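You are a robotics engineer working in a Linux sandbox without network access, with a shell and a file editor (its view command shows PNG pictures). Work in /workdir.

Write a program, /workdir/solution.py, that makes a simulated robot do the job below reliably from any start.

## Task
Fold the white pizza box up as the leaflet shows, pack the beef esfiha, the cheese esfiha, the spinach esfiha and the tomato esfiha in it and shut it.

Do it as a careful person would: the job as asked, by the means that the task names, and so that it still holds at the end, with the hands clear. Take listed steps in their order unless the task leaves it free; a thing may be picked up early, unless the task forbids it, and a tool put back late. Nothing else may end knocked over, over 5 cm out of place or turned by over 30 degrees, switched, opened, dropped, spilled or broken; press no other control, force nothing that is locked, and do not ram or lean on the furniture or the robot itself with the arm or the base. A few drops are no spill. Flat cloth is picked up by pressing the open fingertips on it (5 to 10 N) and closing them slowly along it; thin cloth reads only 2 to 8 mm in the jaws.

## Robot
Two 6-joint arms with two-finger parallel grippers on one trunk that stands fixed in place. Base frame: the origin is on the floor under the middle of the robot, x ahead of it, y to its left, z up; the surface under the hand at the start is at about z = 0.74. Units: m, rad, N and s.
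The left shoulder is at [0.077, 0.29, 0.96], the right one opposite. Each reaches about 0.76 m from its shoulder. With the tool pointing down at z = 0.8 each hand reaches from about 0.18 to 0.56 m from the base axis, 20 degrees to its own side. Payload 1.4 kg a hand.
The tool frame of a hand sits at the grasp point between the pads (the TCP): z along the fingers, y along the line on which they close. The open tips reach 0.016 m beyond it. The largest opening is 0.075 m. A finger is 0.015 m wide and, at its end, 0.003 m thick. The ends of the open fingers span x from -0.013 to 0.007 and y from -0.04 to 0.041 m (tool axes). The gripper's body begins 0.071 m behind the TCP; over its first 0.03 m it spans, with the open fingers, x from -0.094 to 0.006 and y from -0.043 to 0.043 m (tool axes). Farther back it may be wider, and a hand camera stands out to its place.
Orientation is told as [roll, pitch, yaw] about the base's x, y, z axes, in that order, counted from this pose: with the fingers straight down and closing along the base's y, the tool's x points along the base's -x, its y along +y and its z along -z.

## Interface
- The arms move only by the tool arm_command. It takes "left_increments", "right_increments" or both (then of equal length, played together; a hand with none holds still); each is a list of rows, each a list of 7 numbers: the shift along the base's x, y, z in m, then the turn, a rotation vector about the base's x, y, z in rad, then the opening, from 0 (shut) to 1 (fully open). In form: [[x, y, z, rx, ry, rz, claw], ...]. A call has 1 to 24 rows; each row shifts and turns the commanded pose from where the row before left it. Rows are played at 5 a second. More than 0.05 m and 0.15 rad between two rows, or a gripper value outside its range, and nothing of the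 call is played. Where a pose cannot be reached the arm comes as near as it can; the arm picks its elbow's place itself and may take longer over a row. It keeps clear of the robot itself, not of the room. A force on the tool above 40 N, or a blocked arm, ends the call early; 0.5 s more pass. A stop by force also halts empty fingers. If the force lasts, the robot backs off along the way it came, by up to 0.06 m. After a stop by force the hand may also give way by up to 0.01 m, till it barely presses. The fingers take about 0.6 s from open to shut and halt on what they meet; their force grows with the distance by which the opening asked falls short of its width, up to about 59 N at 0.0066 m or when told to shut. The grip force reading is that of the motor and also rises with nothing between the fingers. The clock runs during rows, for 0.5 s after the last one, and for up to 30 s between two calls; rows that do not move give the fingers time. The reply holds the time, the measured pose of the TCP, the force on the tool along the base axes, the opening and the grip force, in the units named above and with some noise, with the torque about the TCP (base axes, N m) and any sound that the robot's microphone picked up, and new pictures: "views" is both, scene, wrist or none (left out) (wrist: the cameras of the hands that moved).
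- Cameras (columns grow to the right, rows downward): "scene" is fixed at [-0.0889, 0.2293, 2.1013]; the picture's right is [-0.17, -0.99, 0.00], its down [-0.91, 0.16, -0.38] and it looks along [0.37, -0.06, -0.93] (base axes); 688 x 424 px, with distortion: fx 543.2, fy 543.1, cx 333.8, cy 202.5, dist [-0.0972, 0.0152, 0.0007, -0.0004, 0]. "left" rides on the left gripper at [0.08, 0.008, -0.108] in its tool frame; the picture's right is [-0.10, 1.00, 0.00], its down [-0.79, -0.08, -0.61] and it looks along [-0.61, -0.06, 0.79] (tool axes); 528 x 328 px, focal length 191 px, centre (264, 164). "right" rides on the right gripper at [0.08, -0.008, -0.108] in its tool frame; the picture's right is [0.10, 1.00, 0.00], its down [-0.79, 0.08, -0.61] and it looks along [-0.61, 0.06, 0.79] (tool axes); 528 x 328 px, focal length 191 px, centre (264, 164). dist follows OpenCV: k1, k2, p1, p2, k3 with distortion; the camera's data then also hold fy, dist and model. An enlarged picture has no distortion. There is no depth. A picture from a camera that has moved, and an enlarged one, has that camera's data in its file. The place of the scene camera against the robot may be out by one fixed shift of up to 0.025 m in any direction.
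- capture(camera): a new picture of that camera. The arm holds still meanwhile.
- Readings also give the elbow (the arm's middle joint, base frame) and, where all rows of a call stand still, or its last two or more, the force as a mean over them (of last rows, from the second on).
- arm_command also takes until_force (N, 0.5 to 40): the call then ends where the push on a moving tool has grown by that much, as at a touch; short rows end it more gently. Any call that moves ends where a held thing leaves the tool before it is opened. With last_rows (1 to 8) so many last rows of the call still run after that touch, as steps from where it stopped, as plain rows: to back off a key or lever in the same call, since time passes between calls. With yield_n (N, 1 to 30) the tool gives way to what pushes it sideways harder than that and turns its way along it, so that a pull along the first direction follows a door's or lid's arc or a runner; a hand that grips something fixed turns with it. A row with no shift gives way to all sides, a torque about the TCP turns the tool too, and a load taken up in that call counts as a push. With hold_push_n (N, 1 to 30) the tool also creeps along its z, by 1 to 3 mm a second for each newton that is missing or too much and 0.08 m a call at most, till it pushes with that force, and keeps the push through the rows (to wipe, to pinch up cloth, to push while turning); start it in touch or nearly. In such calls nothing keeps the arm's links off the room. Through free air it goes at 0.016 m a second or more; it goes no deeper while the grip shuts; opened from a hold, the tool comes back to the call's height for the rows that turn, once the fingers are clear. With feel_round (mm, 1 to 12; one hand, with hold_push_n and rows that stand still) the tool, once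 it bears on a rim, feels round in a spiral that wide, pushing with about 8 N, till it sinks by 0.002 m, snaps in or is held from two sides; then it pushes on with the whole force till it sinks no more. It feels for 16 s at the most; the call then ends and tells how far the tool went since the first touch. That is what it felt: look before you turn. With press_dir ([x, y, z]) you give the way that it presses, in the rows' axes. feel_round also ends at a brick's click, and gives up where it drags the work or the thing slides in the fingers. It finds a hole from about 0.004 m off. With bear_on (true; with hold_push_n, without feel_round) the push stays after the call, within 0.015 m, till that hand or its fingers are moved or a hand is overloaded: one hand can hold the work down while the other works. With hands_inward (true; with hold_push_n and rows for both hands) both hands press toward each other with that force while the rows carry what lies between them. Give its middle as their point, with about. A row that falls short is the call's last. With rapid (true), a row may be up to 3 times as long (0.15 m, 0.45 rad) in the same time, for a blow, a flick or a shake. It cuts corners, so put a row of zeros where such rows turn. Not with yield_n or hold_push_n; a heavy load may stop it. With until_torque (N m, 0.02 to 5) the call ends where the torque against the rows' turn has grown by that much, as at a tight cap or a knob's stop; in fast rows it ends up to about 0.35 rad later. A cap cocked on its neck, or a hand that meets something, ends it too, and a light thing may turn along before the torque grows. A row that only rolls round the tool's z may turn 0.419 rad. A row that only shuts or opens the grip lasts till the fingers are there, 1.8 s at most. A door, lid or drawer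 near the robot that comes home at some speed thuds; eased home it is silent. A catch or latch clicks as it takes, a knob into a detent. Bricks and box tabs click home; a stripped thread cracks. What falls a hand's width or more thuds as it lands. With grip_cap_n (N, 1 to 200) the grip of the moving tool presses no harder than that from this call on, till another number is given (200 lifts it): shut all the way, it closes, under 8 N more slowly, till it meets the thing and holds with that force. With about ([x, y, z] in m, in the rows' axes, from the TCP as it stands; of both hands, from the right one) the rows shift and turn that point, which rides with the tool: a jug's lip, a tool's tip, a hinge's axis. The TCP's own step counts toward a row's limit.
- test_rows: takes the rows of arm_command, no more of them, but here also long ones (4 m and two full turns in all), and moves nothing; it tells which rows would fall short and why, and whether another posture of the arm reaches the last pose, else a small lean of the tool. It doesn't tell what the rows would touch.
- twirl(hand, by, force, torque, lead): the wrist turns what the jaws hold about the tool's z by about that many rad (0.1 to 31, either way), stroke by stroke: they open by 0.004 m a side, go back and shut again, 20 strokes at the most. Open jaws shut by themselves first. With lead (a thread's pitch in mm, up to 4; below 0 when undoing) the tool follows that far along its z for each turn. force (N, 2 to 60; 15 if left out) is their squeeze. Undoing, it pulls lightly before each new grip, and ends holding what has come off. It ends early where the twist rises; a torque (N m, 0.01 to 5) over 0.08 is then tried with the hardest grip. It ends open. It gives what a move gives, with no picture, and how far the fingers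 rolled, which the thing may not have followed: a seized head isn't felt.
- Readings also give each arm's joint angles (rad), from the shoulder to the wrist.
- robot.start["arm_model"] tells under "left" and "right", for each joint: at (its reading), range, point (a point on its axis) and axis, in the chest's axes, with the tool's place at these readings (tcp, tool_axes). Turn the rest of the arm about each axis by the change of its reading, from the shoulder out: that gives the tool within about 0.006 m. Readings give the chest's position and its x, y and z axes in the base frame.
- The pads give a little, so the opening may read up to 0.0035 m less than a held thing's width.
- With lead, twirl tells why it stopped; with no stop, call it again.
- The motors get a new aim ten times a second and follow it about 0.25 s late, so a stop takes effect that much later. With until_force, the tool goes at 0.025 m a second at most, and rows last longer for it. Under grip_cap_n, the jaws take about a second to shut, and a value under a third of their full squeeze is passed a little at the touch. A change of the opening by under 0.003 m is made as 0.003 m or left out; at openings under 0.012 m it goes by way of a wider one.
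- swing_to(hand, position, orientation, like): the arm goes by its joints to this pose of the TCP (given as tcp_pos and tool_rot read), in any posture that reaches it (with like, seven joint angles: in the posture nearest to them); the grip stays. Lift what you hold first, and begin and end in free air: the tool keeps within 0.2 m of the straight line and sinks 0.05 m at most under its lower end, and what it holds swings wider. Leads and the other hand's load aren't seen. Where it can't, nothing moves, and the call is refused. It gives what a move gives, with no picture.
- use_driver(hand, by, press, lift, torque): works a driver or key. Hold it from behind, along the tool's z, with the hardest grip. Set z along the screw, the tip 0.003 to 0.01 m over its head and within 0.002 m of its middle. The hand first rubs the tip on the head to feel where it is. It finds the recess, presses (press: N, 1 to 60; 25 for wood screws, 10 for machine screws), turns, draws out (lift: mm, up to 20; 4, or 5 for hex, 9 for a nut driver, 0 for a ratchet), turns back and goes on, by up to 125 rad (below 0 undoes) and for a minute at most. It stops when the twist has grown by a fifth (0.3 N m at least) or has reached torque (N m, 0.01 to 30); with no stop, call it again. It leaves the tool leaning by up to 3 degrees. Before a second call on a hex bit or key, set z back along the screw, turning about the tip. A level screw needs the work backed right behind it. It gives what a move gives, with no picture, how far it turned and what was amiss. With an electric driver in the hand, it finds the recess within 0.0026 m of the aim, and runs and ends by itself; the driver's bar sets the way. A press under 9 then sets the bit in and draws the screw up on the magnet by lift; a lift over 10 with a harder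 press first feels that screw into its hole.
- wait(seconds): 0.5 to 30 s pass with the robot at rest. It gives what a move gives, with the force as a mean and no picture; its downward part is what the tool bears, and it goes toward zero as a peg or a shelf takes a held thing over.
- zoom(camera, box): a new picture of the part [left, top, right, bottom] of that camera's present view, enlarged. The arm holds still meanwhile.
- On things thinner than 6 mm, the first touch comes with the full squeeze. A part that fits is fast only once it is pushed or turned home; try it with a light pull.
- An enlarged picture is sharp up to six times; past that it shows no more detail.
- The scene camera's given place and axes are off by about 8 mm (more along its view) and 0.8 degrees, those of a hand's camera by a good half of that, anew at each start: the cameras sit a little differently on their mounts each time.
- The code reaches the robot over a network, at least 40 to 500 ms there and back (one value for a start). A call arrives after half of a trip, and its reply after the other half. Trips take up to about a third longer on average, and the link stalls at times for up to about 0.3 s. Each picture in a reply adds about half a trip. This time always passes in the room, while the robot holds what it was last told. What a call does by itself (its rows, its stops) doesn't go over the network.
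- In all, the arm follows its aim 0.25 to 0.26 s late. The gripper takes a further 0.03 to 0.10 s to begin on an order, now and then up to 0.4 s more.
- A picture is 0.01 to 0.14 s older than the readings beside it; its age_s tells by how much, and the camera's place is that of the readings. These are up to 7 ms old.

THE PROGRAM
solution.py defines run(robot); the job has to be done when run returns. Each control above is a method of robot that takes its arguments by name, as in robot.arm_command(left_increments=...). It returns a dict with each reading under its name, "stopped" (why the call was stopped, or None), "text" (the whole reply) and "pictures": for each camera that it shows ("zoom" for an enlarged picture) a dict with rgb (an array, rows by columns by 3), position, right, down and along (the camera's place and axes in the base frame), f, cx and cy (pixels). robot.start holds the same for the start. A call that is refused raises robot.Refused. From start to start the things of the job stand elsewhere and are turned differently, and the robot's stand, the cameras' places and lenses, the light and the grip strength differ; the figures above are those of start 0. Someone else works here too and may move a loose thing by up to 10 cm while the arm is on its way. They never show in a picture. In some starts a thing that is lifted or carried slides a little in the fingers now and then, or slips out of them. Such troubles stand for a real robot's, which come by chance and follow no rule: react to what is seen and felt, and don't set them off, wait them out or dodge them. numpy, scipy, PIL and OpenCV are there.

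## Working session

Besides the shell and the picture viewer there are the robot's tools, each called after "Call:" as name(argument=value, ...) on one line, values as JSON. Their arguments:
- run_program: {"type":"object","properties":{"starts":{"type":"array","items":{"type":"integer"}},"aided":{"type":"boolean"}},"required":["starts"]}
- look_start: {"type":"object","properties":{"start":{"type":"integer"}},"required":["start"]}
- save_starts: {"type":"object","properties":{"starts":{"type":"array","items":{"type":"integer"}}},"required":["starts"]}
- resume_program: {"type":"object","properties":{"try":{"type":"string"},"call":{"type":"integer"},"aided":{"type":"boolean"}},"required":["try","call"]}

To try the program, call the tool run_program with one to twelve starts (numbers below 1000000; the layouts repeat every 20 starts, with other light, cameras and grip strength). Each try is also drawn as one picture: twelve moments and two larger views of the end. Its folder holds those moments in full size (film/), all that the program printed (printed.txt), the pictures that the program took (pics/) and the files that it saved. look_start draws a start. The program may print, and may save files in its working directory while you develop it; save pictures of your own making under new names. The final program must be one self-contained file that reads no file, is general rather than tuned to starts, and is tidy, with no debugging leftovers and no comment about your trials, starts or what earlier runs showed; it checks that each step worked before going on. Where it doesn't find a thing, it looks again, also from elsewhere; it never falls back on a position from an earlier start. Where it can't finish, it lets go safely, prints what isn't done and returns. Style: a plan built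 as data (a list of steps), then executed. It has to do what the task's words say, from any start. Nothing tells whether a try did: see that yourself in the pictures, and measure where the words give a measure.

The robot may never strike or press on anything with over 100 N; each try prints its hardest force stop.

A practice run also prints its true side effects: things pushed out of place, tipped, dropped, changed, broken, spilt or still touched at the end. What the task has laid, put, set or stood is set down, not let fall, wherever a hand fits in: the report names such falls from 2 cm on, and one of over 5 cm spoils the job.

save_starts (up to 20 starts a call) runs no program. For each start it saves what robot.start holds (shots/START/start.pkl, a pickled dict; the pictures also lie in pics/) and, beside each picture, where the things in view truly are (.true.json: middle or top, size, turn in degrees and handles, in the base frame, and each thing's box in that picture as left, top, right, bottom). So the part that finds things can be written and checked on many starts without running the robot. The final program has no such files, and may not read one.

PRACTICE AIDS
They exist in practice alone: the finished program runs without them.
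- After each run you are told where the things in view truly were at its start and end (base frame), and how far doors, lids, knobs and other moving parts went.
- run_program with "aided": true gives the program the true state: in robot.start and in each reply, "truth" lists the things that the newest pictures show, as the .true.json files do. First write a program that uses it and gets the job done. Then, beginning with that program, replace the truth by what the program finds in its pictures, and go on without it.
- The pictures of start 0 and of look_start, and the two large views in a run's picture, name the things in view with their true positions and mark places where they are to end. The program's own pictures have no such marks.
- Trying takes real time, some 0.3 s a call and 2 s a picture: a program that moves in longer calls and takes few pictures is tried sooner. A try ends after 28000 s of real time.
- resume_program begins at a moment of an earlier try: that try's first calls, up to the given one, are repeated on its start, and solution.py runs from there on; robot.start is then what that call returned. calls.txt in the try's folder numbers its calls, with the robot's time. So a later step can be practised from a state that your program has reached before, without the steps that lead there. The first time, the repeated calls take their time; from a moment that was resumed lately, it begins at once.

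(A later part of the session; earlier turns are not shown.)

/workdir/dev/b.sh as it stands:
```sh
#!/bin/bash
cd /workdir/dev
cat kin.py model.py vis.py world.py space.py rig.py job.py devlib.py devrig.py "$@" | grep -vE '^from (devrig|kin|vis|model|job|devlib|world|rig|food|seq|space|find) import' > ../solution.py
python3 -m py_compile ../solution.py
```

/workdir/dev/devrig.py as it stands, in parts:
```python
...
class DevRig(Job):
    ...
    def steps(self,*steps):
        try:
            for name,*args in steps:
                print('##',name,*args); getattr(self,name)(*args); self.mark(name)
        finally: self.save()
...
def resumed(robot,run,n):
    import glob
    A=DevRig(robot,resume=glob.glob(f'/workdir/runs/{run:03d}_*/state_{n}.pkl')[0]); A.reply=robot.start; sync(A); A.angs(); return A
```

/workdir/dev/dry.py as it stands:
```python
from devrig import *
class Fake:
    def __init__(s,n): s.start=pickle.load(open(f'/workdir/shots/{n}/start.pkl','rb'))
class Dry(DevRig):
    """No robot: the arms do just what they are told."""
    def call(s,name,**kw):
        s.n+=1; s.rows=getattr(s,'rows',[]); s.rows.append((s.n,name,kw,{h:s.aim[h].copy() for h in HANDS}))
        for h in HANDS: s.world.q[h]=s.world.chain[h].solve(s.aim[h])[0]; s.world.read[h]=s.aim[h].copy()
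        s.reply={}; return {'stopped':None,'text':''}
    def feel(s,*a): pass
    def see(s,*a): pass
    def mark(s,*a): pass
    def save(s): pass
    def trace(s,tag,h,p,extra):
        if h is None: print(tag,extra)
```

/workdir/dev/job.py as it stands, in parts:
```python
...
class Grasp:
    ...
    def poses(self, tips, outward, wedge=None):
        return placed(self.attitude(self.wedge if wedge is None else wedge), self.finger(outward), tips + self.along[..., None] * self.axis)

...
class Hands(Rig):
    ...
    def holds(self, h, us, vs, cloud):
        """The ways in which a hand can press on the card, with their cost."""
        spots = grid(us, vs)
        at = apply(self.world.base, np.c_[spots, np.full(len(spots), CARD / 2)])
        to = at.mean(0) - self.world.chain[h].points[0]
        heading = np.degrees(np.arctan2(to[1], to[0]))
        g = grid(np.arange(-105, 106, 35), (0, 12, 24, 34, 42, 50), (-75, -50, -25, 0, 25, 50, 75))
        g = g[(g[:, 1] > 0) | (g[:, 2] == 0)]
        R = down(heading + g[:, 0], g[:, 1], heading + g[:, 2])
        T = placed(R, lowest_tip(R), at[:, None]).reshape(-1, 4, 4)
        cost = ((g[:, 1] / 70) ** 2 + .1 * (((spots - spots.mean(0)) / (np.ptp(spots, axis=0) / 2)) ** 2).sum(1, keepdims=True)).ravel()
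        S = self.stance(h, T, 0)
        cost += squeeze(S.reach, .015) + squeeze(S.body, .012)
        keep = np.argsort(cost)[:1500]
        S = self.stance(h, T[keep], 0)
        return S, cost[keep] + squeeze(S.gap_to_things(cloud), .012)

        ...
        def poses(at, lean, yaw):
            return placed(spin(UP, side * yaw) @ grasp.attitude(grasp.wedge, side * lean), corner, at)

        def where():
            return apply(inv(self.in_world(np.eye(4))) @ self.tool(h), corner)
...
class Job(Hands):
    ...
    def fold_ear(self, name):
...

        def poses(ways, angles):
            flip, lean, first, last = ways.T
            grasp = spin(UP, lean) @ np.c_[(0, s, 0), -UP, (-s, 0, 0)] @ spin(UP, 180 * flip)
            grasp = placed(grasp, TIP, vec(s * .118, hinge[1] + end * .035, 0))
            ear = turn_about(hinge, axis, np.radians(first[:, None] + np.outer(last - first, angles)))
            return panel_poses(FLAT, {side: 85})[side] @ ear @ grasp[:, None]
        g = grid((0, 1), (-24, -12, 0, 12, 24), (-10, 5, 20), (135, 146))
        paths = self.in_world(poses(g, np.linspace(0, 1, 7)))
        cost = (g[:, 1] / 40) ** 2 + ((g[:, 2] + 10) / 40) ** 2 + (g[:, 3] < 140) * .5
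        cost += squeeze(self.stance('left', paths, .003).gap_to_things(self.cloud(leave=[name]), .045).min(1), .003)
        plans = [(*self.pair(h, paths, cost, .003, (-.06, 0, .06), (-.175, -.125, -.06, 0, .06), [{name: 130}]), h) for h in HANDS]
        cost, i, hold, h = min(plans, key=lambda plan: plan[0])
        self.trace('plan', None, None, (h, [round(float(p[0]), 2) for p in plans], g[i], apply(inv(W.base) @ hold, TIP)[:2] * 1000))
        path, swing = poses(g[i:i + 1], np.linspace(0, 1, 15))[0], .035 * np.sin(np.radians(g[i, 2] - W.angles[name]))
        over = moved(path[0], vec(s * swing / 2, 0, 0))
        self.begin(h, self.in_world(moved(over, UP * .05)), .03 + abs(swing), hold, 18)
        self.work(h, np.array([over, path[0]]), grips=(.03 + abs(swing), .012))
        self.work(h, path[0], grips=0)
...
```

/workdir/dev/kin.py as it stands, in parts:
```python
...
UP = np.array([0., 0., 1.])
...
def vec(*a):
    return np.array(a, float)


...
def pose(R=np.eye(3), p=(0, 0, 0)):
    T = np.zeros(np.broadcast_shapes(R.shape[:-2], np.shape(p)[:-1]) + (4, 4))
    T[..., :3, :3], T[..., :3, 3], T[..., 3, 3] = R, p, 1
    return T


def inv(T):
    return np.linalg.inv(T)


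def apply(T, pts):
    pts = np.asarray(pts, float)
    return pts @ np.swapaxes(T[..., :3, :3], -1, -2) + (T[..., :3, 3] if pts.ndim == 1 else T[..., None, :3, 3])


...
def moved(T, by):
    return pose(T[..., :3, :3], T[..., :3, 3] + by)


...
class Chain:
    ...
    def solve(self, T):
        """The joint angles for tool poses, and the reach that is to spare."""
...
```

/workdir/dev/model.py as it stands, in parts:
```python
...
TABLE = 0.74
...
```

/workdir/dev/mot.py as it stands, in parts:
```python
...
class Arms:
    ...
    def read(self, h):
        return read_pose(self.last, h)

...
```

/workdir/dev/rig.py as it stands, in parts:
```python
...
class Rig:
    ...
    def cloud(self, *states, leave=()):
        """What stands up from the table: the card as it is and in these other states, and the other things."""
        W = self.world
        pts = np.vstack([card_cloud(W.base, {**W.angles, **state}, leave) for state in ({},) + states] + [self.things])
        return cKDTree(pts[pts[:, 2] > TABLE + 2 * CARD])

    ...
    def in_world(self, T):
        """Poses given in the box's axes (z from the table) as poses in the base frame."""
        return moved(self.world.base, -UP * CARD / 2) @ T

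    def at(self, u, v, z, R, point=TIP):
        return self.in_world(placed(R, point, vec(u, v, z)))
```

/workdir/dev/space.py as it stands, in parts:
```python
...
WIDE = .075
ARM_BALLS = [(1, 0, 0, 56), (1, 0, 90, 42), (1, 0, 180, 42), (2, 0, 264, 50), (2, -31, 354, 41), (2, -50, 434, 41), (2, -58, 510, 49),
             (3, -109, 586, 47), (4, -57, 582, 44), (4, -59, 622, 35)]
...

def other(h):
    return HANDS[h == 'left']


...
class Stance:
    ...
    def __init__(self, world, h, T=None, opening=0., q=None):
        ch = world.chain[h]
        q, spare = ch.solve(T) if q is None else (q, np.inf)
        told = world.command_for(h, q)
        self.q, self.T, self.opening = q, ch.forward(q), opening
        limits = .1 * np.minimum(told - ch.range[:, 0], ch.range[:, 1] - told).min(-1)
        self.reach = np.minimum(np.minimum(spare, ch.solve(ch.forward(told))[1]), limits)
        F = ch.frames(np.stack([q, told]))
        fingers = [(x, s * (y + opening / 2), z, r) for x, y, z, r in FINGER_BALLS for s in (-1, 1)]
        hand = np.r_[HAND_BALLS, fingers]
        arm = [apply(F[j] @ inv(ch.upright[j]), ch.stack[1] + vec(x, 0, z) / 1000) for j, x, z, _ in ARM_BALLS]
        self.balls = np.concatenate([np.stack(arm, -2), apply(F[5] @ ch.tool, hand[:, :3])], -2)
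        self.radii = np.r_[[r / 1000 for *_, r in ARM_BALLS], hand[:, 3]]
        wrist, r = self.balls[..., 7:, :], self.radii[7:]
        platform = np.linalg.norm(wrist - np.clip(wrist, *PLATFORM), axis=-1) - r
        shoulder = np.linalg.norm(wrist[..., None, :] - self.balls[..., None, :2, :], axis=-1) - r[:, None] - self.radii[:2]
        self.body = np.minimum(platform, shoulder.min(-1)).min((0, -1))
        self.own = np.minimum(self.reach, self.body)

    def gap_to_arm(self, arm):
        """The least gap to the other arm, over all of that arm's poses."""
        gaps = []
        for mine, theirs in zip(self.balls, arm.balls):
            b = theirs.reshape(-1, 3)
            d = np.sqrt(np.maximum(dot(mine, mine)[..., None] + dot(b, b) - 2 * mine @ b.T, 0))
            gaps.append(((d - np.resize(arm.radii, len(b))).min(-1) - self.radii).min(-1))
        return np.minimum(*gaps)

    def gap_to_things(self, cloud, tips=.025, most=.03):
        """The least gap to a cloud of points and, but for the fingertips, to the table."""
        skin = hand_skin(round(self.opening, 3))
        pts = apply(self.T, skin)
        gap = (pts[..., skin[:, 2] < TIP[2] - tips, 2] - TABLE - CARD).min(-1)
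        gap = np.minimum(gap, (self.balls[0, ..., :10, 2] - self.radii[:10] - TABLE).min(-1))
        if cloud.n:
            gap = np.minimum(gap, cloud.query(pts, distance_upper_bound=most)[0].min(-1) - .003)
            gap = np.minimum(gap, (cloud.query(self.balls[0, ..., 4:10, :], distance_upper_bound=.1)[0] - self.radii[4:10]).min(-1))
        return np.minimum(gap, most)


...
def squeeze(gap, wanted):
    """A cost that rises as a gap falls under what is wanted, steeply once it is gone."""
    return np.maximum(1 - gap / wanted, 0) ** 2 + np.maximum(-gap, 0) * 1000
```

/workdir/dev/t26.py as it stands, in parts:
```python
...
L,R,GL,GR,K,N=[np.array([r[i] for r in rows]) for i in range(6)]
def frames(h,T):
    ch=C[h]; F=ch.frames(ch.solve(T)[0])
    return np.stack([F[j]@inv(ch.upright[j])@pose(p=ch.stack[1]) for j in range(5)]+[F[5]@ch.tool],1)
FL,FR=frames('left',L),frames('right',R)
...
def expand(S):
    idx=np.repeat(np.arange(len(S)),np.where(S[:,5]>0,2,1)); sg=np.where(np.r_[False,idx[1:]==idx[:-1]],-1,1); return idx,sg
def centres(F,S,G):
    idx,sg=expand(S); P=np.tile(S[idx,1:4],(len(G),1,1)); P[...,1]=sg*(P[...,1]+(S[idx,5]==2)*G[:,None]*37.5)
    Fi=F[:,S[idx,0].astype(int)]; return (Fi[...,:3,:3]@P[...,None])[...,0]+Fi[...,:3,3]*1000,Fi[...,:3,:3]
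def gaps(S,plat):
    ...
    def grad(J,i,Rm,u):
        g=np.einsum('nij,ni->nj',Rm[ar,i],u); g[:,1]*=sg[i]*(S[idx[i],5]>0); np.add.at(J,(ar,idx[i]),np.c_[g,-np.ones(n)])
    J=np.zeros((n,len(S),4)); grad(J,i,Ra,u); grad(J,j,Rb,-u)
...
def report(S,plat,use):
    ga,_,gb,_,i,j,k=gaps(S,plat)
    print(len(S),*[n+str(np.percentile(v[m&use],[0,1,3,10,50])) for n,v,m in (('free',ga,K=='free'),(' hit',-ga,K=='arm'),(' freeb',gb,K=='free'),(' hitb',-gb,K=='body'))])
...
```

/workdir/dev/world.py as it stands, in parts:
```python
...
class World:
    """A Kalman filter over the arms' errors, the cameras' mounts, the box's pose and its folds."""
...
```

```bash
cd /workdir/dev; cat > t27.py <<'EOF'
from t26 import *
S,plat=pickle.load(open('/tmp/balls20.pkl','rb')); print(S.round().astype(int).tolist(),plat)
ga,_,gb,_,i,j,k=gaps(S,plat)
m=np.flatnonzero(K=='body'); print(np.percentile(gb[m],[0,10,50,80,90,95,100]),np.bincount(k[m]))
a,_=centres(FL,S,GL); idx,sg=expand(S)
from scipy.optimize import least_squares
fr=np.flatnonzero((K=='free')&(gb<60)); h=S[idx,0]>=3; r=S[idx,4][h]
def body(x,m):
    p=a[m][:,h]; e=np.stack([p[...,0]-x[0],np.abs(p[...,1])-x[3],np.maximum(x[1]-p[...,2],p[...,2]-x[2])],-1)
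    pl=(np.linalg.norm(np.maximum(e,0),axis=-1)+np.minimum(e.max(-1),0)-r).min(1)
    own=(np.linalg.norm(p[:,:,None]-a[m][:,None,S[idx,0]<=1],axis=-1)-r[:,None]-S[idx,4][S[idx,0]<=1]).min((1,2))-x[4]
    return np.minimum(pl,own),pl<own
o=least_squares(lambda x:np.r_[.5*np.minimum(body(x,fr)[0],0),np.maximum(body(x,m)[0],0)],[170,830,867,440,0],loss='soft_l1',f_scale=4); print(o.x)
print(np.percentile(body(o.x,fr)[0],[0,1,3,10,50]),np.percentile(-body(o.x,m)[0],[0,1,3,10,50]),body(o.x,m)[1].mean())
g=body(o.x,m)[0]
for q in m[np.argsort(-g)[:6]]: print(L[q,:3,3]*1000,L[q,:3,2],L[q,:3,0],GL[q],body(o.x,[q]))
EOF
python3 t27.py
```

```text
[[1, 0, 0, 0, 56, 0], [1, 0, 0, 90, 42, 0], [1, 0, 0, 180, 42, 0], [2, 1, 0, 275, 69, 0], [2, -40, 0, 351, 40, 0], [2, -57, 0, 447, 36, 0], [2, -61, 0, 511, 51, 0], [3, -124, 0, 565, 36, 0], [4, -71, 0, 574, 33, 0], [4, -65, 0, 593, 33, 0], [5, -29, 0, -110, 8, 0], [5, -95, 52, -55, 8, 1], [5, -2, 62, -69, 8, 1], [5, 93, 0, -119, 10, 0], [5, 43, 0, -119, 8, 0], [5, -51, 22, -46, 8, 2], [5, 15, 20, 9, 8, 2], [5, -68, 62, -68, 8, 1], [5, -94, 19, -88, 8, 1], [3, -125, 0, 585, 35, 0]] [197.3 809.7 872.3]
[-12.4  -8.   -8.   -8.   -5.6  -2.6  15.2] [  0   0   0   0   0   0   0   0   1   2   1  65 133  30   2  23 135   2]
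[163.4 812.7 870.5 454.6  -2.1]
[-25.7 -21.8 -16.9  -8.4   8.7] [-35.2 -18.1 -12.2  -6.4   7.5] 0.9213197969543148
[281.5 148.1 762.9] [ 0.4 -0.7 -0.6] [-0.3 -0.7  0.6] 0.0 (array([35.2]), array([ True]))
[193.6   3.8 867.8] [ 0.  0. -1.] [0.8 0.6 0. ] 0.0 (array([22.1]), array([ True]))
[164.3 -21.5 770.1] [-0.5 -0.4 -0.8] [-0.9  0.3  0.4] 0.0 (array([19.6]), array([ True]))
[207.3 443.9 852.7] [ 0.1 -0.1 -1. ] [ 0.7 -0.7  0.1] 0.0 (array([18.7]), array([ True]))
[214.  120.4 832.9] [ 0.1 -0.2 -1. ] [-0.1  1.  -0.2] 0.0 (array([18.]), array([ True]))
[208.2 418.5 849.2] [ 0.2 -0.1 -1. ] [-0.1 -1.   0.1] 0.0 (array([17.9]), array([ True]))
```

```bash
cd /workdir/dev; cat > t28.py <<'EOF'
import t26; from t26 import *
# static body: boxes (x front, |y| lo, |y| hi, z lo, z hi) + own shoulder balls
def gaps2(S,B):
    idx,sg=expand(S); (a,Ra),(b,Rb)=centres(FL,S,GL),centres(FR,S,GR); r=S[idx,4]; n=len(a); ar=np.arange(n)
    D=np.sqrt(np.maximum((a*a).sum(-1)[:,:,None]+(b*b).sum(-1)[:,None]-2*a@b.transpose(0,2,1),0))-r[:,None]-r
    i,j=np.unravel_index(D.reshape(n,-1).argmin(1),D.shape[1:]); u=a[ar,i]-b[ar,j]; u/=np.linalg.norm(u,axis=1)[:,None]
    def grad(J,i,Rm,u):
        g=np.einsum('nij,ni->nj',Rm[ar,i],u); g[:,1]*=sg[i]*(S[idx[i],5]>0); np.add.at(J,(ar,idx[i]),np.c_[g,-np.ones(n)])
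    J=np.zeros((n,len(S),4)); grad(J,i,Ra,u); grad(J,j,Rb,-u)
    def sdf(p,B):
        e=np.stack([p[...,0]-B[0],np.abs(p[...,1])-B[3],np.maximum(B[1]-p[...,2],p[...,2]-B[2])],-1)
        pl=np.linalg.norm(np.maximum(e,0),axis=-1)+np.minimum(e.max(-1),0)-B[4]
        sh=np.hypot(np.hypot(p[...,0]-B[5],p[...,1]-290),np.maximum(np.maximum(B[7]-p[...,2],p[...,2]-1000),0))-B[6]
        return np.minimum(pl,sh)
    d=sdf(a,B)-r; d[:,S[idx,0]<3]=999; k=d.argmin(1); p=a[ar,k]; f=sdf(p,B)
    v=np.stack([(sdf(p+e*.1,B)-f)/.1 for e in np.eye(3)],1); JB=np.zeros_like(J); grad(JB,k,Ra,v)
    JP=np.stack([(sdf(p,B+e*.1)-f)/.1 for e in np.eye(len(B))],1)
    t26.contact=p
    return D[ar,i,j],np.c_[J.reshape(n,-1),0*JP],d[ar,k],np.c_[JB.reshape(n,-1),JP],idx[i],idx[j],idx[k]
def fit(S,B,use,its=40):
    S=S.copy(); B=B.copy(); S0=S.copy()
    for it in range(its):
        ga,Ja,gb,Jb,*_=gaps2(S,B); fr=K=='free'
        sets=[(ga,Ja,fr&(ga<0),.6),(gb,Jb,fr&(gb<0),.6),(ga,Ja,(K=='arm')&(ga>0),1),(gb,Jb,(K=='body')&(gb>0),1)]
        w=[c/np.sqrt(1+np.abs(g[m&use])/5) for g,J,m,c in sets]
        A=np.vstack([J[m&use]*x[:,None] for (g,J,m,c),x in zip(sets,w)]); y=np.concatenate([-g[m&use]*x for (g,J,m,c),x in zip(sets,w)])
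        d=np.linalg.solve(A.T@A+np.eye(A.shape[1])*1.,A.T@y-np.r_[(S-S0)[:,1:5].ravel(),0*B]*.02)*.7
        S[:,1:5]+=d[:-len(B)].reshape(-1,4); B+=d[-len(B):]; S[:,4]=np.maximum(S[:,4],6)
    return S,B,(y**2).sum()
t26.gaps=gaps2
B=vec(160,840,860,430,10,77,60,870); tr=N%5>0
S,B,c=fit(S,B,tr,60); print(round(c),B); report(S,B,~tr); rng=np.random.default_rng(0)
for rnd in range(9):
    ga,Ja,gb,Jb,i,j,k=gaps2(S,B); e=np.where(K=='arm',np.maximum(ga,0),np.where(K=='free',.6*np.minimum(ga,0),0))**2; eb=np.where(K=='body',np.maximum(gb,0),np.where(K=='free',.6*np.minimum(gb,0),0))**2
    bad=np.bincount(i,e,len(S))+np.bincount(j,e,len(S))+np.bincount(k,np.minimum(eb,200),len(S)); best=None
    for b in np.argsort(-bad)[:4]:
      for t in range(3):
        n=S[b].copy(); d=rng.normal(size=3)*.4*max(n[4],35)*(1,n[5]>0,1); T=S.copy(); T[b,1:4]-=d*.5; n[1:4]+=d; n[4]*=.85
        if t==1 and not n[5]: n[5]=1; n[2]=.3*n[4]+4; n[4]*=.85
        o=fit(np.vstack([T,n]),B,tr,14)
        if best is None or o[2]<best[2]: best=o
    S,B,c=best; print(round(c),end=' '); report(S,B,~tr); sys.stdout.flush()
    pickle.dump((S,B),open(f'/tmp/ballsb{len(S)}.pkl','wb'))
print(S.round().astype(int).tolist(),B)
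EOF
timeout 570 python3 t28.py
```

```text
7065 [158.7 803.5 862.9 440.5   6.7  74.1  49.  870. ]
17 free[-17.1 -11.9  -9.8  -6.1   2.7]  hit[-15.2 -10.4  -6.4  -3.4   4.2]  freeb[-17.8 -12.3  -5.    1.3 132.3]  hitb[-8.8 -8.1 -7.  -2.1  5.7]
6086 18 free[-16.1 -11.7  -9.4  -5.3   3.5]  hit[-17.9 -10.1  -7.9  -3.4   3.7]  freeb[-17.8 -12.2  -6.1   0.8 132.3]  hitb[-10.   -9.3  -8.1  -3.1   6. ]
5184 19 free[-16.8 -10.   -7.9  -4.9   3. ]  hit[-13.8  -9.5  -5.7  -2.7   3.7]  freeb[-18.9 -13.1  -6.3   1.4 132.1]  hitb[-10.1  -9.3  -5.9  -3.    5.5]
4860 20 free[-18.8 -10.1  -7.9  -4.6   3. ]  hit[-14.9  -9.6  -5.6  -1.8   3.4]  freeb[-21.1 -14.4  -5.8   1.1 131.5]  hitb[-10.5 -10.   -7.1  -4.2   5.4]
4202 21 free[-19.3  -9.2  -7.3  -4.    3.2]  hit[-15.8  -7.   -5.7  -1.9   3.1]  freeb[-19.5 -14.   -5.1   2.2 131.5]  hitb[-10.3 -10.1  -8.5  -2.8   5.6]
4080 22 free[-18.7  -9.1  -6.9  -3.8   3.1]  hit[-14.6  -7.9  -5.6  -1.8   3.2]  freeb[-19.7 -13.9  -5.2   1.8 130.9]  hitb[-11.  -10.4  -7.5  -3.3   5.8]
3895 23 free[-14.9  -9.3  -6.4  -3.8   2.6]  hit[-15.6  -8.6  -5.5  -1.4   3.3]  freeb[-19.3 -12.9  -4.7   2.1 131.8]  hitb[-12.5 -11.5  -7.8  -2.9   5.6]
3707 24 free[-13.4  -8.1  -6.6  -3.8   3. ]  hit[-15.3  -9.   -5.9  -1.6   3.3]  freeb[-19.1 -12.4  -4.2   2.5 131.6]  hitb[-12.9 -12.2  -8.2  -3.    5.4]
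3636 25 free[-11.9  -8.7  -6.6  -4.1   2.9]  hit[-15.9  -9.6  -5.9  -1.6   3.2]  freeb[-18.7 -12.2  -4.1   2.5 131.5]  hitb[-13.3 -12.6  -8.4  -3.2   5.3]
3554 26 free[-11.2  -8.   -6.1  -3.9   2.8]  hit[-15.4  -7.   -4.6  -1.5   3.1]  freeb[-19.  -12.1  -5.9   2.3 130.4]  hitb[-13.7 -12.7  -8.3  -3.6   5.6]
[[1, 0, 0, 0, 56, 0], [1, 0, 0, 90, 42, 0], [1, 0, 0, 180, 42, 0], [2, -4, 0, 265, 73, 0], [2, -53, 0, 362, 36, 0], [2, -57, 0, 445, 35, 0], [2, -61, 0, 510, 50, 0], [3, -123, 0, 564, 32, 0], [4, -65, 0, 561, 31, 0], [4, -61, 0, 597, 31, 0], [5, -38, 0, -110, 6, 0], [5, -90, 58, -60, 7, 1], [5, 5, 56, -59, 6, 1], [5, 80, 0, -127, 7, 0], [5, 41, 0, -117, 6, 0], [5, -57, 26, -44, 6, 2], [5, 3, 34, 0, 6, 2], [3, -124, 0, 589, 32, 0], [5, -96, 15, -86, 6, 1], [3, -146, 21, 591, 9, 1], [5, -31, 61, -70, 6, 1], [3, -147, 15, 601, 8, 1], [5, -54, 58, -36, 6, 1], [3, -142, 16, 569, 15, 1], [3, -137, 10, 538, 13, 1], [5, 96, 8, -120, 6, 1]] [166.4 793.9 869.7 454.6  -4.6  76.1  44.9 870. ]
```

```bash
cd /workdir/dev; python3 -c "
import pickle,numpy as np
S,B=pickle.load(open('/tmp/ballsb21.pkl','rb')); print(S.round().astype(int).tolist(),B.round())"; cat t23.py t25.py
```

```text
[[1, 0, 0, 0, 56, 0], [1, 0, 0, 90, 42, 0], [1, 0, 0, 180, 42, 0], [2, 1, 0, 273, 70, 0], [2, -44, 0, 360, 35, 0], [2, -55, 0, 446, 35, 0], [2, -59, 0, 512, 50, 0], [3, -123, 0, 560, 34, 0], [4, -66, 0, 566, 31, 0], [4, -62, 0, 596, 31, 0], [5, -35, 0, -108, 6, 0], [5, -88, 58, -59, 7, 1], [5, 6, 54, -62, 6, 1], [5, 91, 0, -119, 11, 0], [5, 40, 0, -116, 6, 0], [5, -57, 29, -42, 6, 2], [5, 1, 37, -3, 6, 2], [3, -127, 0, 592, 32, 0], [5, -94, 15, -82, 7, 1], [3, -144, 20, 578, 13, 1], [5, -32, 64, -63, 6, 1]] [163. 798. 869. 451.  -1.  72.  50. 870.]
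from dry import *
class Stop(Exception): pass
class D(DevRig):
    def trace(s,tag,h,p,extra):
        print(extra,end=' | '); raise Stop
A=D(Fake(17),resume='/workdir/runs/036_start17/state_86.pkl')
for x,y,yaw in [(.381,.153,14),(.45,.2,0),(.35,.2,0)]:
    A.world.base=box_pose(x,y,yaw*DEG); print((x,y,yaw))
    for name in('fearN','fearF','bearN','bearF'):
        t=time.time()
        try: A.fold_ear(name)
        except Stop: print(name,'%.1fs'%(time.time()-t))
from dry import *
import glob
A=Dry(Fake(17),resume='/workdir/runs/036_start17/state_86.pkl'); W=A.world
log=pickle.load(open('/workdir/runs/036_start17/log.pkl','rb')); A.reply=log[-1][3]; sync(A)
play=A.play
def spy(paths,**kw):
    for h,p in paths.items():
        if kw.get('step')==.049:
            S=A.stance(h,np.array([x[0] for x in p]),max(A.grip[h],p[-1][1] or 0)); O=A.stance(other(h))
            print(h,len(p),np.round(S.gap_to_arm(O)*1000)); 
            i=S.gap_to_arm(O).argmin(); d=np.linalg.norm(S.balls[1,i][:,None]-O.balls[1][None],axis=-1)-S.radii[:,None]-O.radii
            print(np.unravel_index(d.argmin(),d.shape),d.min(), np.round(S.T[:,:3,3]*1000)[[0,1,-3,-1]].tolist())
    play(paths,**kw)
A.play=spy
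A.fold_ear('fearN')
```

```bash
cd /workdir/dev; sed -i 's/^def frames(h,T):/GL=GL*0+1; GR=GR*0+1\ndef frames(h,T):/' t26.py; sed -i 's/range(9):/range(6):/' t28.py; timeout 570 python3 t28.py | cut -c1-600
```

```text
5359 [140.1 799.  850.7 424.   23.5  70.8  50.  870. ]
17 free[-15.  -10.7  -9.1  -5.8   3. ]  hit[-16.3 -11.8  -6.1  -2.7   3.9]  freeb[-10.2  -4.7  -2.9   1.2 137.3]  hitb[-6.9 -6.5 -6.1 -2.   5.2]
4529 18 free[-11.5  -9.2  -7.8  -4.7   3. ]  hit[-14.4  -6.7  -4.8  -2.5   3.6]  freeb[-10.4  -4.1  -2.7   1.1 136.6]  hitb[-6.9 -6.7 -6.2 -2.   5.1]
3551 19 free[-13.4  -8.7  -6.9  -4.    3.1]  hit[-13.4  -6.4  -5.1  -2.3   3.5]  freeb[-10.3  -3.9  -2.9   1.2 136.6]  hitb[-6.3 -6.1 -5.9 -2.2  5.1]
3273 20 free[-12.1  -9.3  -7.1  -3.8   3. ]  hit[-15.6  -6.5  -5.2  -1.3   3. ]  freeb[ -9.9  -3.8  -2.6   1.1 137.1]  hitb[-6.5 -6.5 -6.1 -1.9  5.2]
3045 21 free[-11.9  -8.9  -6.9  -3.5   3.1]  hit[-17.1  -8.3  -5.2  -2.2   3.2]  freeb[-13.2  -6.8  -3.1   2.  137.7]  hitb[-7.9 -7.1 -5.9 -2.7  4.4]
2860 22 free[-11.3  -9.3  -6.5  -3.1   3.3]  hit[-15.5  -8.4  -6.1  -2.2   3.1]  freeb[-12.6  -6.4  -2.9   1.8 136.6]  hitb[-7.9 -6.7 -5.5 -3.   4.6]
2819 23 free[-10.8  -8.3  -6.4  -3.4   3.4]  hit[-15.8  -7.4  -5.   -2.2   3.2]  freeb[-11.8  -6.4  -3.1   1.6 136.4]  hitb[-5.6 -5.4 -5.2 -2.6  4.7]
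[[1, 0, 0, 0, 56, 0], [1, 0, 0, 90, 42, 0], [1, 0, 0, 180, 42, 0], [2, -1, 0, 267, 73, 0], [2, -49, 0, 361, 36, 0], [2, -55, 0, 449, 35, 0], [2, -59, 0, 509, 50, 0], [3, -124, 0, 557, 32, 0], [4, -60, 0, 560, 29, 0], [4, -60, 0, 597, 32, 0], [5, -34, 0, -109, 6, 0], [5, -89, 57, -59, 7, 1], [5, 2, 57, -62, 8, 1], [5, 93, 0, -123, 7, 0], [5, 43, 0, -119, 6, 0], [5, -53, 25, -54, 6, 2], [5, 5, 3, -3, 6, 2], [5, -95, 10, -89, 6, 1], [3, -122, 0, 588, 33, 0], [3, -142, 18, 571, 14, 1], [5, -30, 12, -9, 6, 2], [3, -141, 13, 598, 15, 1], [5, 93, 9, -118, 6, 1]] [139.7 797.9 850.9 420.5  22.6  73.6  
```

```bash
cd /workdir/dev; python3 -c "
import pickle,numpy as np
S,B=pickle.load(open('/tmp/ballsb20.pkl','rb')); print(S.round().astype(int).tolist(),B.round())"
```

```text
[[1, 0, 0, 0, 56, 0], [1, 0, 0, 90, 42, 0], [1, 0, 0, 180, 42, 0], [2, -1, 0, 270, 71, 0], [2, -51, 0, 351, 42, 0], [2, -55, 0, 448, 35, 0], [2, -59, 0, 509, 50, 0], [3, -122, 0, 558, 34, 0], [4, -64, 0, 573, 32, 0], [4, -63, 0, 595, 33, 0], [5, -35, 0, -102, 6, 0], [5, -90, 57, -59, 6, 1], [5, 0, 57, -61, 8, 1], [5, 91, 0, -120, 10, 0], [5, 41, 0, -114, 6, 0], [5, -53, 23, -51, 7, 2], [5, -1, 5, -3, 8, 2], [5, -95, 12, -82, 6, 1], [3, -125, 0, 592, 33, 0], [3, -139, 15, 579, 19, 1]] [139. 798. 850. 424.  24.  71.  50. 870.]
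```

```bash
cd /workdir/dev; python3 - <<'EOF'
s=open('space.py').read()
a=s.index('ARM_BALLS ='); b=s.index('def other')
s=s[:a]+'''# Balls (link, x, y, z, radius in mm) that stand for an upright arm and its hand; those off the middle plane come in pairs.
BALLS = [(1, 0, 0, 0, 56), (1, 0, 0, 90, 42), (1, 0, 0, 180, 42), (2, -1, 0, 270, 71), (2, -51, 0, 351, 42), (2, -55, 0, 448, 35),
         (2, -59, 0, 509, 50), (3, -122, 0, 558, 34), (3, -125, 0, 592, 33), (3, -139, 15, 579, 19), (4, -64, 0, 573, 32), (4, -63, 0, 595, 33),
         (5, -42, 0, -95, 26), (5, -45, 32, -70, 20), (5, -90, 57, -59, 6), (5, 0, 57, -61, 8), (5, -95, 12, -82, 6), (5, 86, 0, -120, 16),
         (5, 41, 0, -114, 8), (6, -53, 23, -51, 7), (6, -20, 6, -30, 12), (6, -1, 3, 0, 10)]
BALLS = np.array([(j, x, s * y, z, r) for j, x, y, z, r in BALLS for s in ((1, -1) if y else (1,))]) / (1, 1000, 1000, 1000, 1000)
LINK, RADIUS = BALLS[:, 0].astype(int), BALLS[:, 4]
PLATFORM = vec(-.3, -.424, .798), vec(.139, .424, .85), .024


'''+s[b:]
a=s.index('        fingers = [(x, s *'); b=s.index('        self.own =')
s=s[:a]+'''        links = [f @ inv(upright) @ pose(p=ch.stack[1]) for f, upright in zip(F, ch.upright[:5])] + [F[5] @ ch.tool] * 2
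        balls = BALLS[:, 1:4] + np.outer((LINK == 6) * np.sign(BALLS[:, 2]), (0, opening / 2, 0))
        self.balls = np.concatenate([apply(link, balls[LINK == j]) for j, link in enumerate(links)], -2)
        wrist, r = self.balls[..., LINK > 2, :], RADIUS[LINK > 2]
        platform = np.linalg.norm(wrist - np.clip(wrist, *PLATFORM[:2]), axis=-1) - PLATFORM[2]
        shoulder = np.linalg.norm(wrist[..., None, :] - self.balls[..., None, :2, :], axis=-1) - RADIUS[:2]
        pedestal = np.linalg.norm(wrist - np.clip(wrist, ch.points[0] * (1, 1, 0) + UP * .87, ch.points[0] * (1, 1, 0) + UP), axis=-1) - .048
        self.body = (np.minimum(np.minimum(platform, pedestal), shoulder.min(-1)) - r).min((0, -1)) - .004
'''+s[b:]
s=s.replace("np.resize(arm.radii, len(b))).min(-1) - self.radii).min(-1))\n        return np.minimum(*gaps)","np.resize(RADIUS, len(b))).min(-1) - RADIUS).min(-1))\n        return np.minimum(*gaps) - .005")
s=s.replace("""        gap = np.minimum(gap, (self.balls[0, ..., :10, 2] - self.radii[:10] - TABLE).min(-1))
""","""        arm, r = self.balls[0][..., (LINK > 1) & (LINK < 5), :], RADIUS[(LINK > 1) & (LINK < 5)]
        gap = np.minimum(gap, (arm[..., 2] - r - TABLE).min(-1))
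""").replace("(cloud.query(self.balls[0, ..., 4:10, :], distance_upper_bound=.1)[0] - self.radii[4:10])","(cloud.query(arm, distance_upper_bound=.1)[0] - r)")
open('space.py','w').write(s)
s=open('job.py').read()
s=s.replace("""        return S, cost[keep] + squeeze(S.gap_to_things(cloud), .012)""","""        return S, cost[keep] + squeeze(S.gap_to_things(cloud), .012)""")
s=s.replace("paths = self.in_world(poses(g, np.linspace(0, 1, 7)))\n","paths = self.in_world(poses(g, np.linspace(0, 1, 7)))\n        paths = np.concatenate([paths, moved(paths[:, [0, 4]], UP * .05)], 1)\n")
open('job.py','w').write(s)
EOF
python3 -c "
from space import *
import pickle
st=pickle.load(open('../shots/17/start.pkl','rb')); print(World(st).chain['left'].points[:2])"; python3 t23.py
```

```text
[[0.0602 0.2999 0.9192]
 [0.0768 0.2887 0.9601]]
(0.381, 0.153, 14)
('right', [0.9, 0.79], array([  1., -12.,  20., 146.]), array([ 5.8, 59. ])) | fearN 9.7s
('left', [3.75, 67.79], array([  1.,   0.,  20., 135.]), array([ -58.7, -178.3])) | fearF 2.4s
('left', [0.2, 99.23], array([  0.,   0.,   5., 146.]), array([   0.1, -125. ])) | bearN 4.4s
('left', [0.67, 459.77], array([  0.,  12., -10., 135.]), array([ -4.2, -57.1])) | bearF 4.9s
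(0.45, 0.2, 0)
('left', [0.52, 18.43], array([  1., -12., -10., 146.]), array([  65.8, -174.1])) | fearN 5.1s
('left', [30.93, 222.73], array([  1., -12.,  20., 135.]), array([ -63.1, -173.3])) | fearF 2.4s
('left', [0.06, 254.73], array([  0.,   0., -10., 146.]), array([  -3.3, -120.1])) | bearN 1.9s
('left', [0.84, 763.41], array([  0.,  12.,   5., 135.]), array([  -3.3, -120.1])) | bearF 2.1s
(0.35, 0.2, 0)
('left', [0.57, 32.11], array([  1.,   0.,   5., 146.]), array([  62.4, -174.1])) | fearN 3.1s
('left', [1.59, 68.47], array([  1., -12.,   5., 135.]), array([-0.6,  5.8])) | fearF 4.1s
('left', [0.17, 224.16], array([  0.,   0.,   5., 146.]), array([   0. , -124.9])) | bearN 3.2s
('left', [0.67, 501.09], array([  0.,  12., -10., 135.]), array([ -4. , -55.5])) | bearF 2.7s
```

```bash
cd /workdir/dev; cat > e13.py <<'EOF'
def run(robot):
    A=resumed(robot,36,86); A.mute=('felt',)
    A.steps(('fold_ear','fearN'),('fold_ear','bearN'),('fold_ear','bearF'),('fold_ear','fearF'))
EOF
./b.sh e13.py
```

```text
(no output)
```

Call:
resume_program(try="036_start17", call=86, aided=true)

```text
start 17: the program ran to its end; ended at 311 s after 80 calls; force stops 0; side effects: none; picture: runs/040_start17/film.png
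truly, at the start (base frame, m): white pizza box middle [0.381, 0.153, 0.741], turned 14.0 degrees; beef esfiha middle [0.253, -0.211, 0.752], turned -97.0 degrees; white pizza box inside top [0.381, 0.155, 0.743], turned 14.0 degrees; cheese esfiha middle [0.327, -0.163, 0.752], turned -27.0 degrees; spinach esfiha middle [0.388, -0.227, 0.752], turned 43.0 degrees; tomato esfiha middle [0.462, -0.179, 0.752], turned 113.0 degrees; esfiha tray middle [0.358, -0.195, 0.744], turned -97.0 degrees; white pizza box left side middle [0.269, 0.125, 0.741], turned to 0.0 degrees (shut 90.0, open 0.0); white pizza box left front ear middle [0.299, 0.006, 0.741], turned to -0.0 degrees (shut 90.0, open 0.0); white pizza box front wall middle [0.41, 0.036, 0.741], turned to -0.0 degrees (shut 90.0, open 0.0); white pizza box wall top middle [0.417, 0.009, 0.741], turned to -0.0 degrees (shut 90.0, open 0.0); white pizza box inner wall middle [0.424, -0.017, 0.741], turned to 0.0 degrees (shut 90.0, open 0.0); white pizza box left back ear middle [0.24, 0.242, 0.741], turned to 0.0 degrees (shut 90.0, open 0.0); white pizza box back wall middle [0.352, 0.27, 0.741], turned to -0.0 degrees (shut 90.0, open 0.0); white pizza box right side middle [0.494, 0.181, 0.741], turned to 0.0 degrees (shut 90.0, open 0.0); white pizza box right front ear middle [0.523, 0.062, 0.741], turned to -0.0 degrees (shut 90.0, open 0.0)
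truly, at the end (base frame, m): white pizza box middle [0.398, 0.155, 0.742], turned 10.0 degrees; beef esfiha middle [0.253, -0.211, 0.752], turned -97.0 degrees; white pizza box inside top [0.398, 0.157, 0.743], turned 10.0 degrees; cheese esfiha middle [0.327, -0.163, 0.752], turned -27.0 degrees; spinach esfiha middle [0.388, -0.227, 0.752], turned 43.0 degrees; tomato esfiha middle [0.462, -0.179, 0.752], turned 113.0 degrees; white pizza box right front ear middle [0.48, 0.068, 0.769], turned to 76.8 degrees (shut 90.0, open 0.0); white pizza box inner wall middle [0.428, -0.018, 0.742], turned to 0.5 degrees (shut 90.0, open 0.0); white pizza box wall top middle [0.423, 0.009, 0.742], turned to 0.6 degrees (shut 90.0, open 0.0); white pizza box left front ear middle [0.351, 0.049, 0.769], turned to 83.7 degrees (shut 90.0, open 0.0); white pizza box front wall middle [0.419, 0.036, 0.742], turned to -1.2 degrees (shut 90.0, open 0.0); white pizza box right side middle [0.491, 0.171, 0.766], turned to 84.6 degrees (shut 90.0, open 0.0); esfiha tray middle [0.358, -0.195, 0.744], turned -97.0 degrees; white pizza box left side middle [0.306, 0.139, 0.766], turned to 85.3 degrees (shut 90.0, open 0.0); white pizza box right back ear middle [0.448, 0.266, 0.768], turned to 73.1 degrees (shut 90.0, open 0.0); pizza box leaflet middle [0.651, -0.056, 0.873], turned -91.0 degrees
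truly, parts that move: white pizza box left side turns from 90 (shut) to 0 (open) degrees: 0 at the start, 0 to 86.2 on the way, 85.3 at the end; white pizza box left front ear turns from 90 (shut) to 0 (open) degrees: -0 at the start, -12 to 144.8 on the way, 83.7 at the end; white pizza box front wall turns from 90 (shut) to 0 (open) degrees: -0 at the start, -4.9 to 0.4 on the way, -1.2 at the end; white pizza box wall top turns from 90 (shut) to 0 (open) degrees: -0 at the start, -0.2 to 1.3 on the way, 0.6 at the end; white pizza box inner wall turns from 90 (shut) to 0 (open) degrees: 0 at the start, 0 to 2.6 on the way, 0.5 at the end; white pizza box left back ear turns from 90 (shut) to 0 (open) degrees: 0 at the start, -12 to 145.6 on the way, 84.4 at the end; white pizza box back wall turns from 90 (shut) to 0 (open) degrees: -0 at the start, -0.7 to 1 on the way, 0.2 at the end; white pizza box right side turns from 90 (shut) to 0 (open) degrees: 0 at the start, 0 to 89.2 on the way, 84.6 at the end
## fold_ear fearN
plan ('right', [1.06, 0.79], array([  1., -12.,  20., 146.]), array([-3.5, 60.7]))
95 see r 0.73 [-0.1 -0.6  0.  -0.1] 
97 pinched r [ -84.8 -128.1   29.8] F [ 0. -0.  2.] 1.9 fearN=20 [0. 0.]
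98 ear r [ -66.7 -114.2   31.3] F [-3. -2. -1.]  fearN=55 sideN=85 [0. 0.]
99 ear r [-73.9 -60.8  31.4] F [4. 7. 3.]  fearN=145 sideN=84 [ 0.  -0.6]
106 see r 0.86 [-0.6  1.2  0.  -0.1] fearN=84(+5) sideN=85(+4)
== fold_ear @call 106
## fold_ear bearN
plan ('left', [0.2, 91.15], array([  0.,   0.,   5., 146.]), array([   5. , -121.6]))
115 see l 0.85 [-1.5  1.1  0.   0.4] 
117 pinched l [-93.1 126.3  26.7] F [ 0. -1.  3.] 1.9 bearN=5 sideN=85 [0. 0.]
118 ear l [-72.6 115.7  28.7] F [ 2. -1. -2.]  bearN=44 [1. 1.]
119 ear l [-76.1  63.7  28.2] F [-3.  3.  2.]  bearN=146 [1. 1.]
126 see l 0.79 [-0.3 -0.6  0.   0.1] bearN=84(+5) sideN=85(+3)
== fold_ear @call 126
## fold_ear bearF
plan ('left', [0.66, 463.11], array([  0.,  12., -10., 135.]), array([ -4.2, -57.1]))
135 see l 0.79 [-0.3 -0.1  0.  -0.1] 
137 pinched l [ 99.2 127.5  25.6] F [ 0.  0. -0.] 2.2 bearF=-10 sideF=84 [0. 0.]
138 ear l [ 74.7 122.8  28. ] F [ 3. -1.  1.]  bearF=31 [0. 0.]
139 ear l [67.9 68.1 29.2] F [-3.  3. -2.]  bearF=134 [0. 0.]
146 see l 0.85 [ 0.2  0.2  0.  -0.1] bearF=73(+2)
== fold_ear @call 146
## fold_ear fearF
plan ('left', [3.37, 70.42], array([  1.,   0.,  20., 146.]), array([ -58.8, -178.3]))
155 see l 0.89 [0.1 0.7 0.  0.1] 
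157 pinched l [  80.8 -125.7   25.9] F [ 4. -3.  1.] 1.9 fearF=20 [1.2 0.4]
158 ear l [  64.8 -112.3   29.1] F [-1.  1. -1.]  fearF=56 inner=1 front=-2 [1.2 0.4]
159 ear l [ 65.7 -68.3  29. ] F [-7.  2.  1.]  fearF=132 inner=3 top=1 front=-5 [17.2  0.4]
166 see l 0.32 [-15.7  -1.2   0.    4.3] fearF=77(+3) inner=0(+0) front=-1(+1)
== fold_ear @call 166
```

```bash
cd /workdir/runs/040_start17; ls . film pics | head -50; cd /workdir/dev; cat mont.py; python3 mont.py 2 528 ../runs/040_start17/fit_106.jpg ../runs/040_start17/fit_126.jpg ../runs/040_start17/fit_146.jpg ../runs/040_start17/fit_166.jpg
```

```text
.:
calls.txt
film
film.png
fit_095.jpg
fit_106.jpg
fit_115.jpg
fit_126.jpg
fit_135.jpg
fit_146.jpg
fit_155.jpg
fit_166.jpg
log.pkl
pics
printed.txt
solution.py
state_106.pkl
state_126.pkl
state_146.pkl
state_166.pkl

film:
00_150s.png
01_161s.png
02_171s.png
03_192s.png
04_205s.png
05_216s.png
06_228s.png
07_244s.png
08_259s.png
09_294s.png
10_310s.png
11_311s.png

pics:
111_right.json
111_right.png
122_right.json
122_right.png
135_right.json
135_right.png
145_left.json
145_left.png
158_left.json
158_left.png
168_left.json
168_left.png
180_left.json
180_left.png
import sys
from PIL import Image
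# mont.py cols width files... -> /tmp/a.png
cols=int(sys.argv[1]); w=int(sys.argv[2]); fs=sys.argv[3:]
ims=[Image.open(f).convert('RGB') for f in fs]
h=int(w*ims[0].size[1]/ims[0].size[0])
W=Image.new('RGB',(cols*w,h*((len(ims)+cols-1)//cols)))
for n,i in enumerate(ims): W.paste(i.resize((w,h),Image.LANCZOS),((n%cols)*w,(n//cols)*h))
W.save('/tmp/a.png')
```

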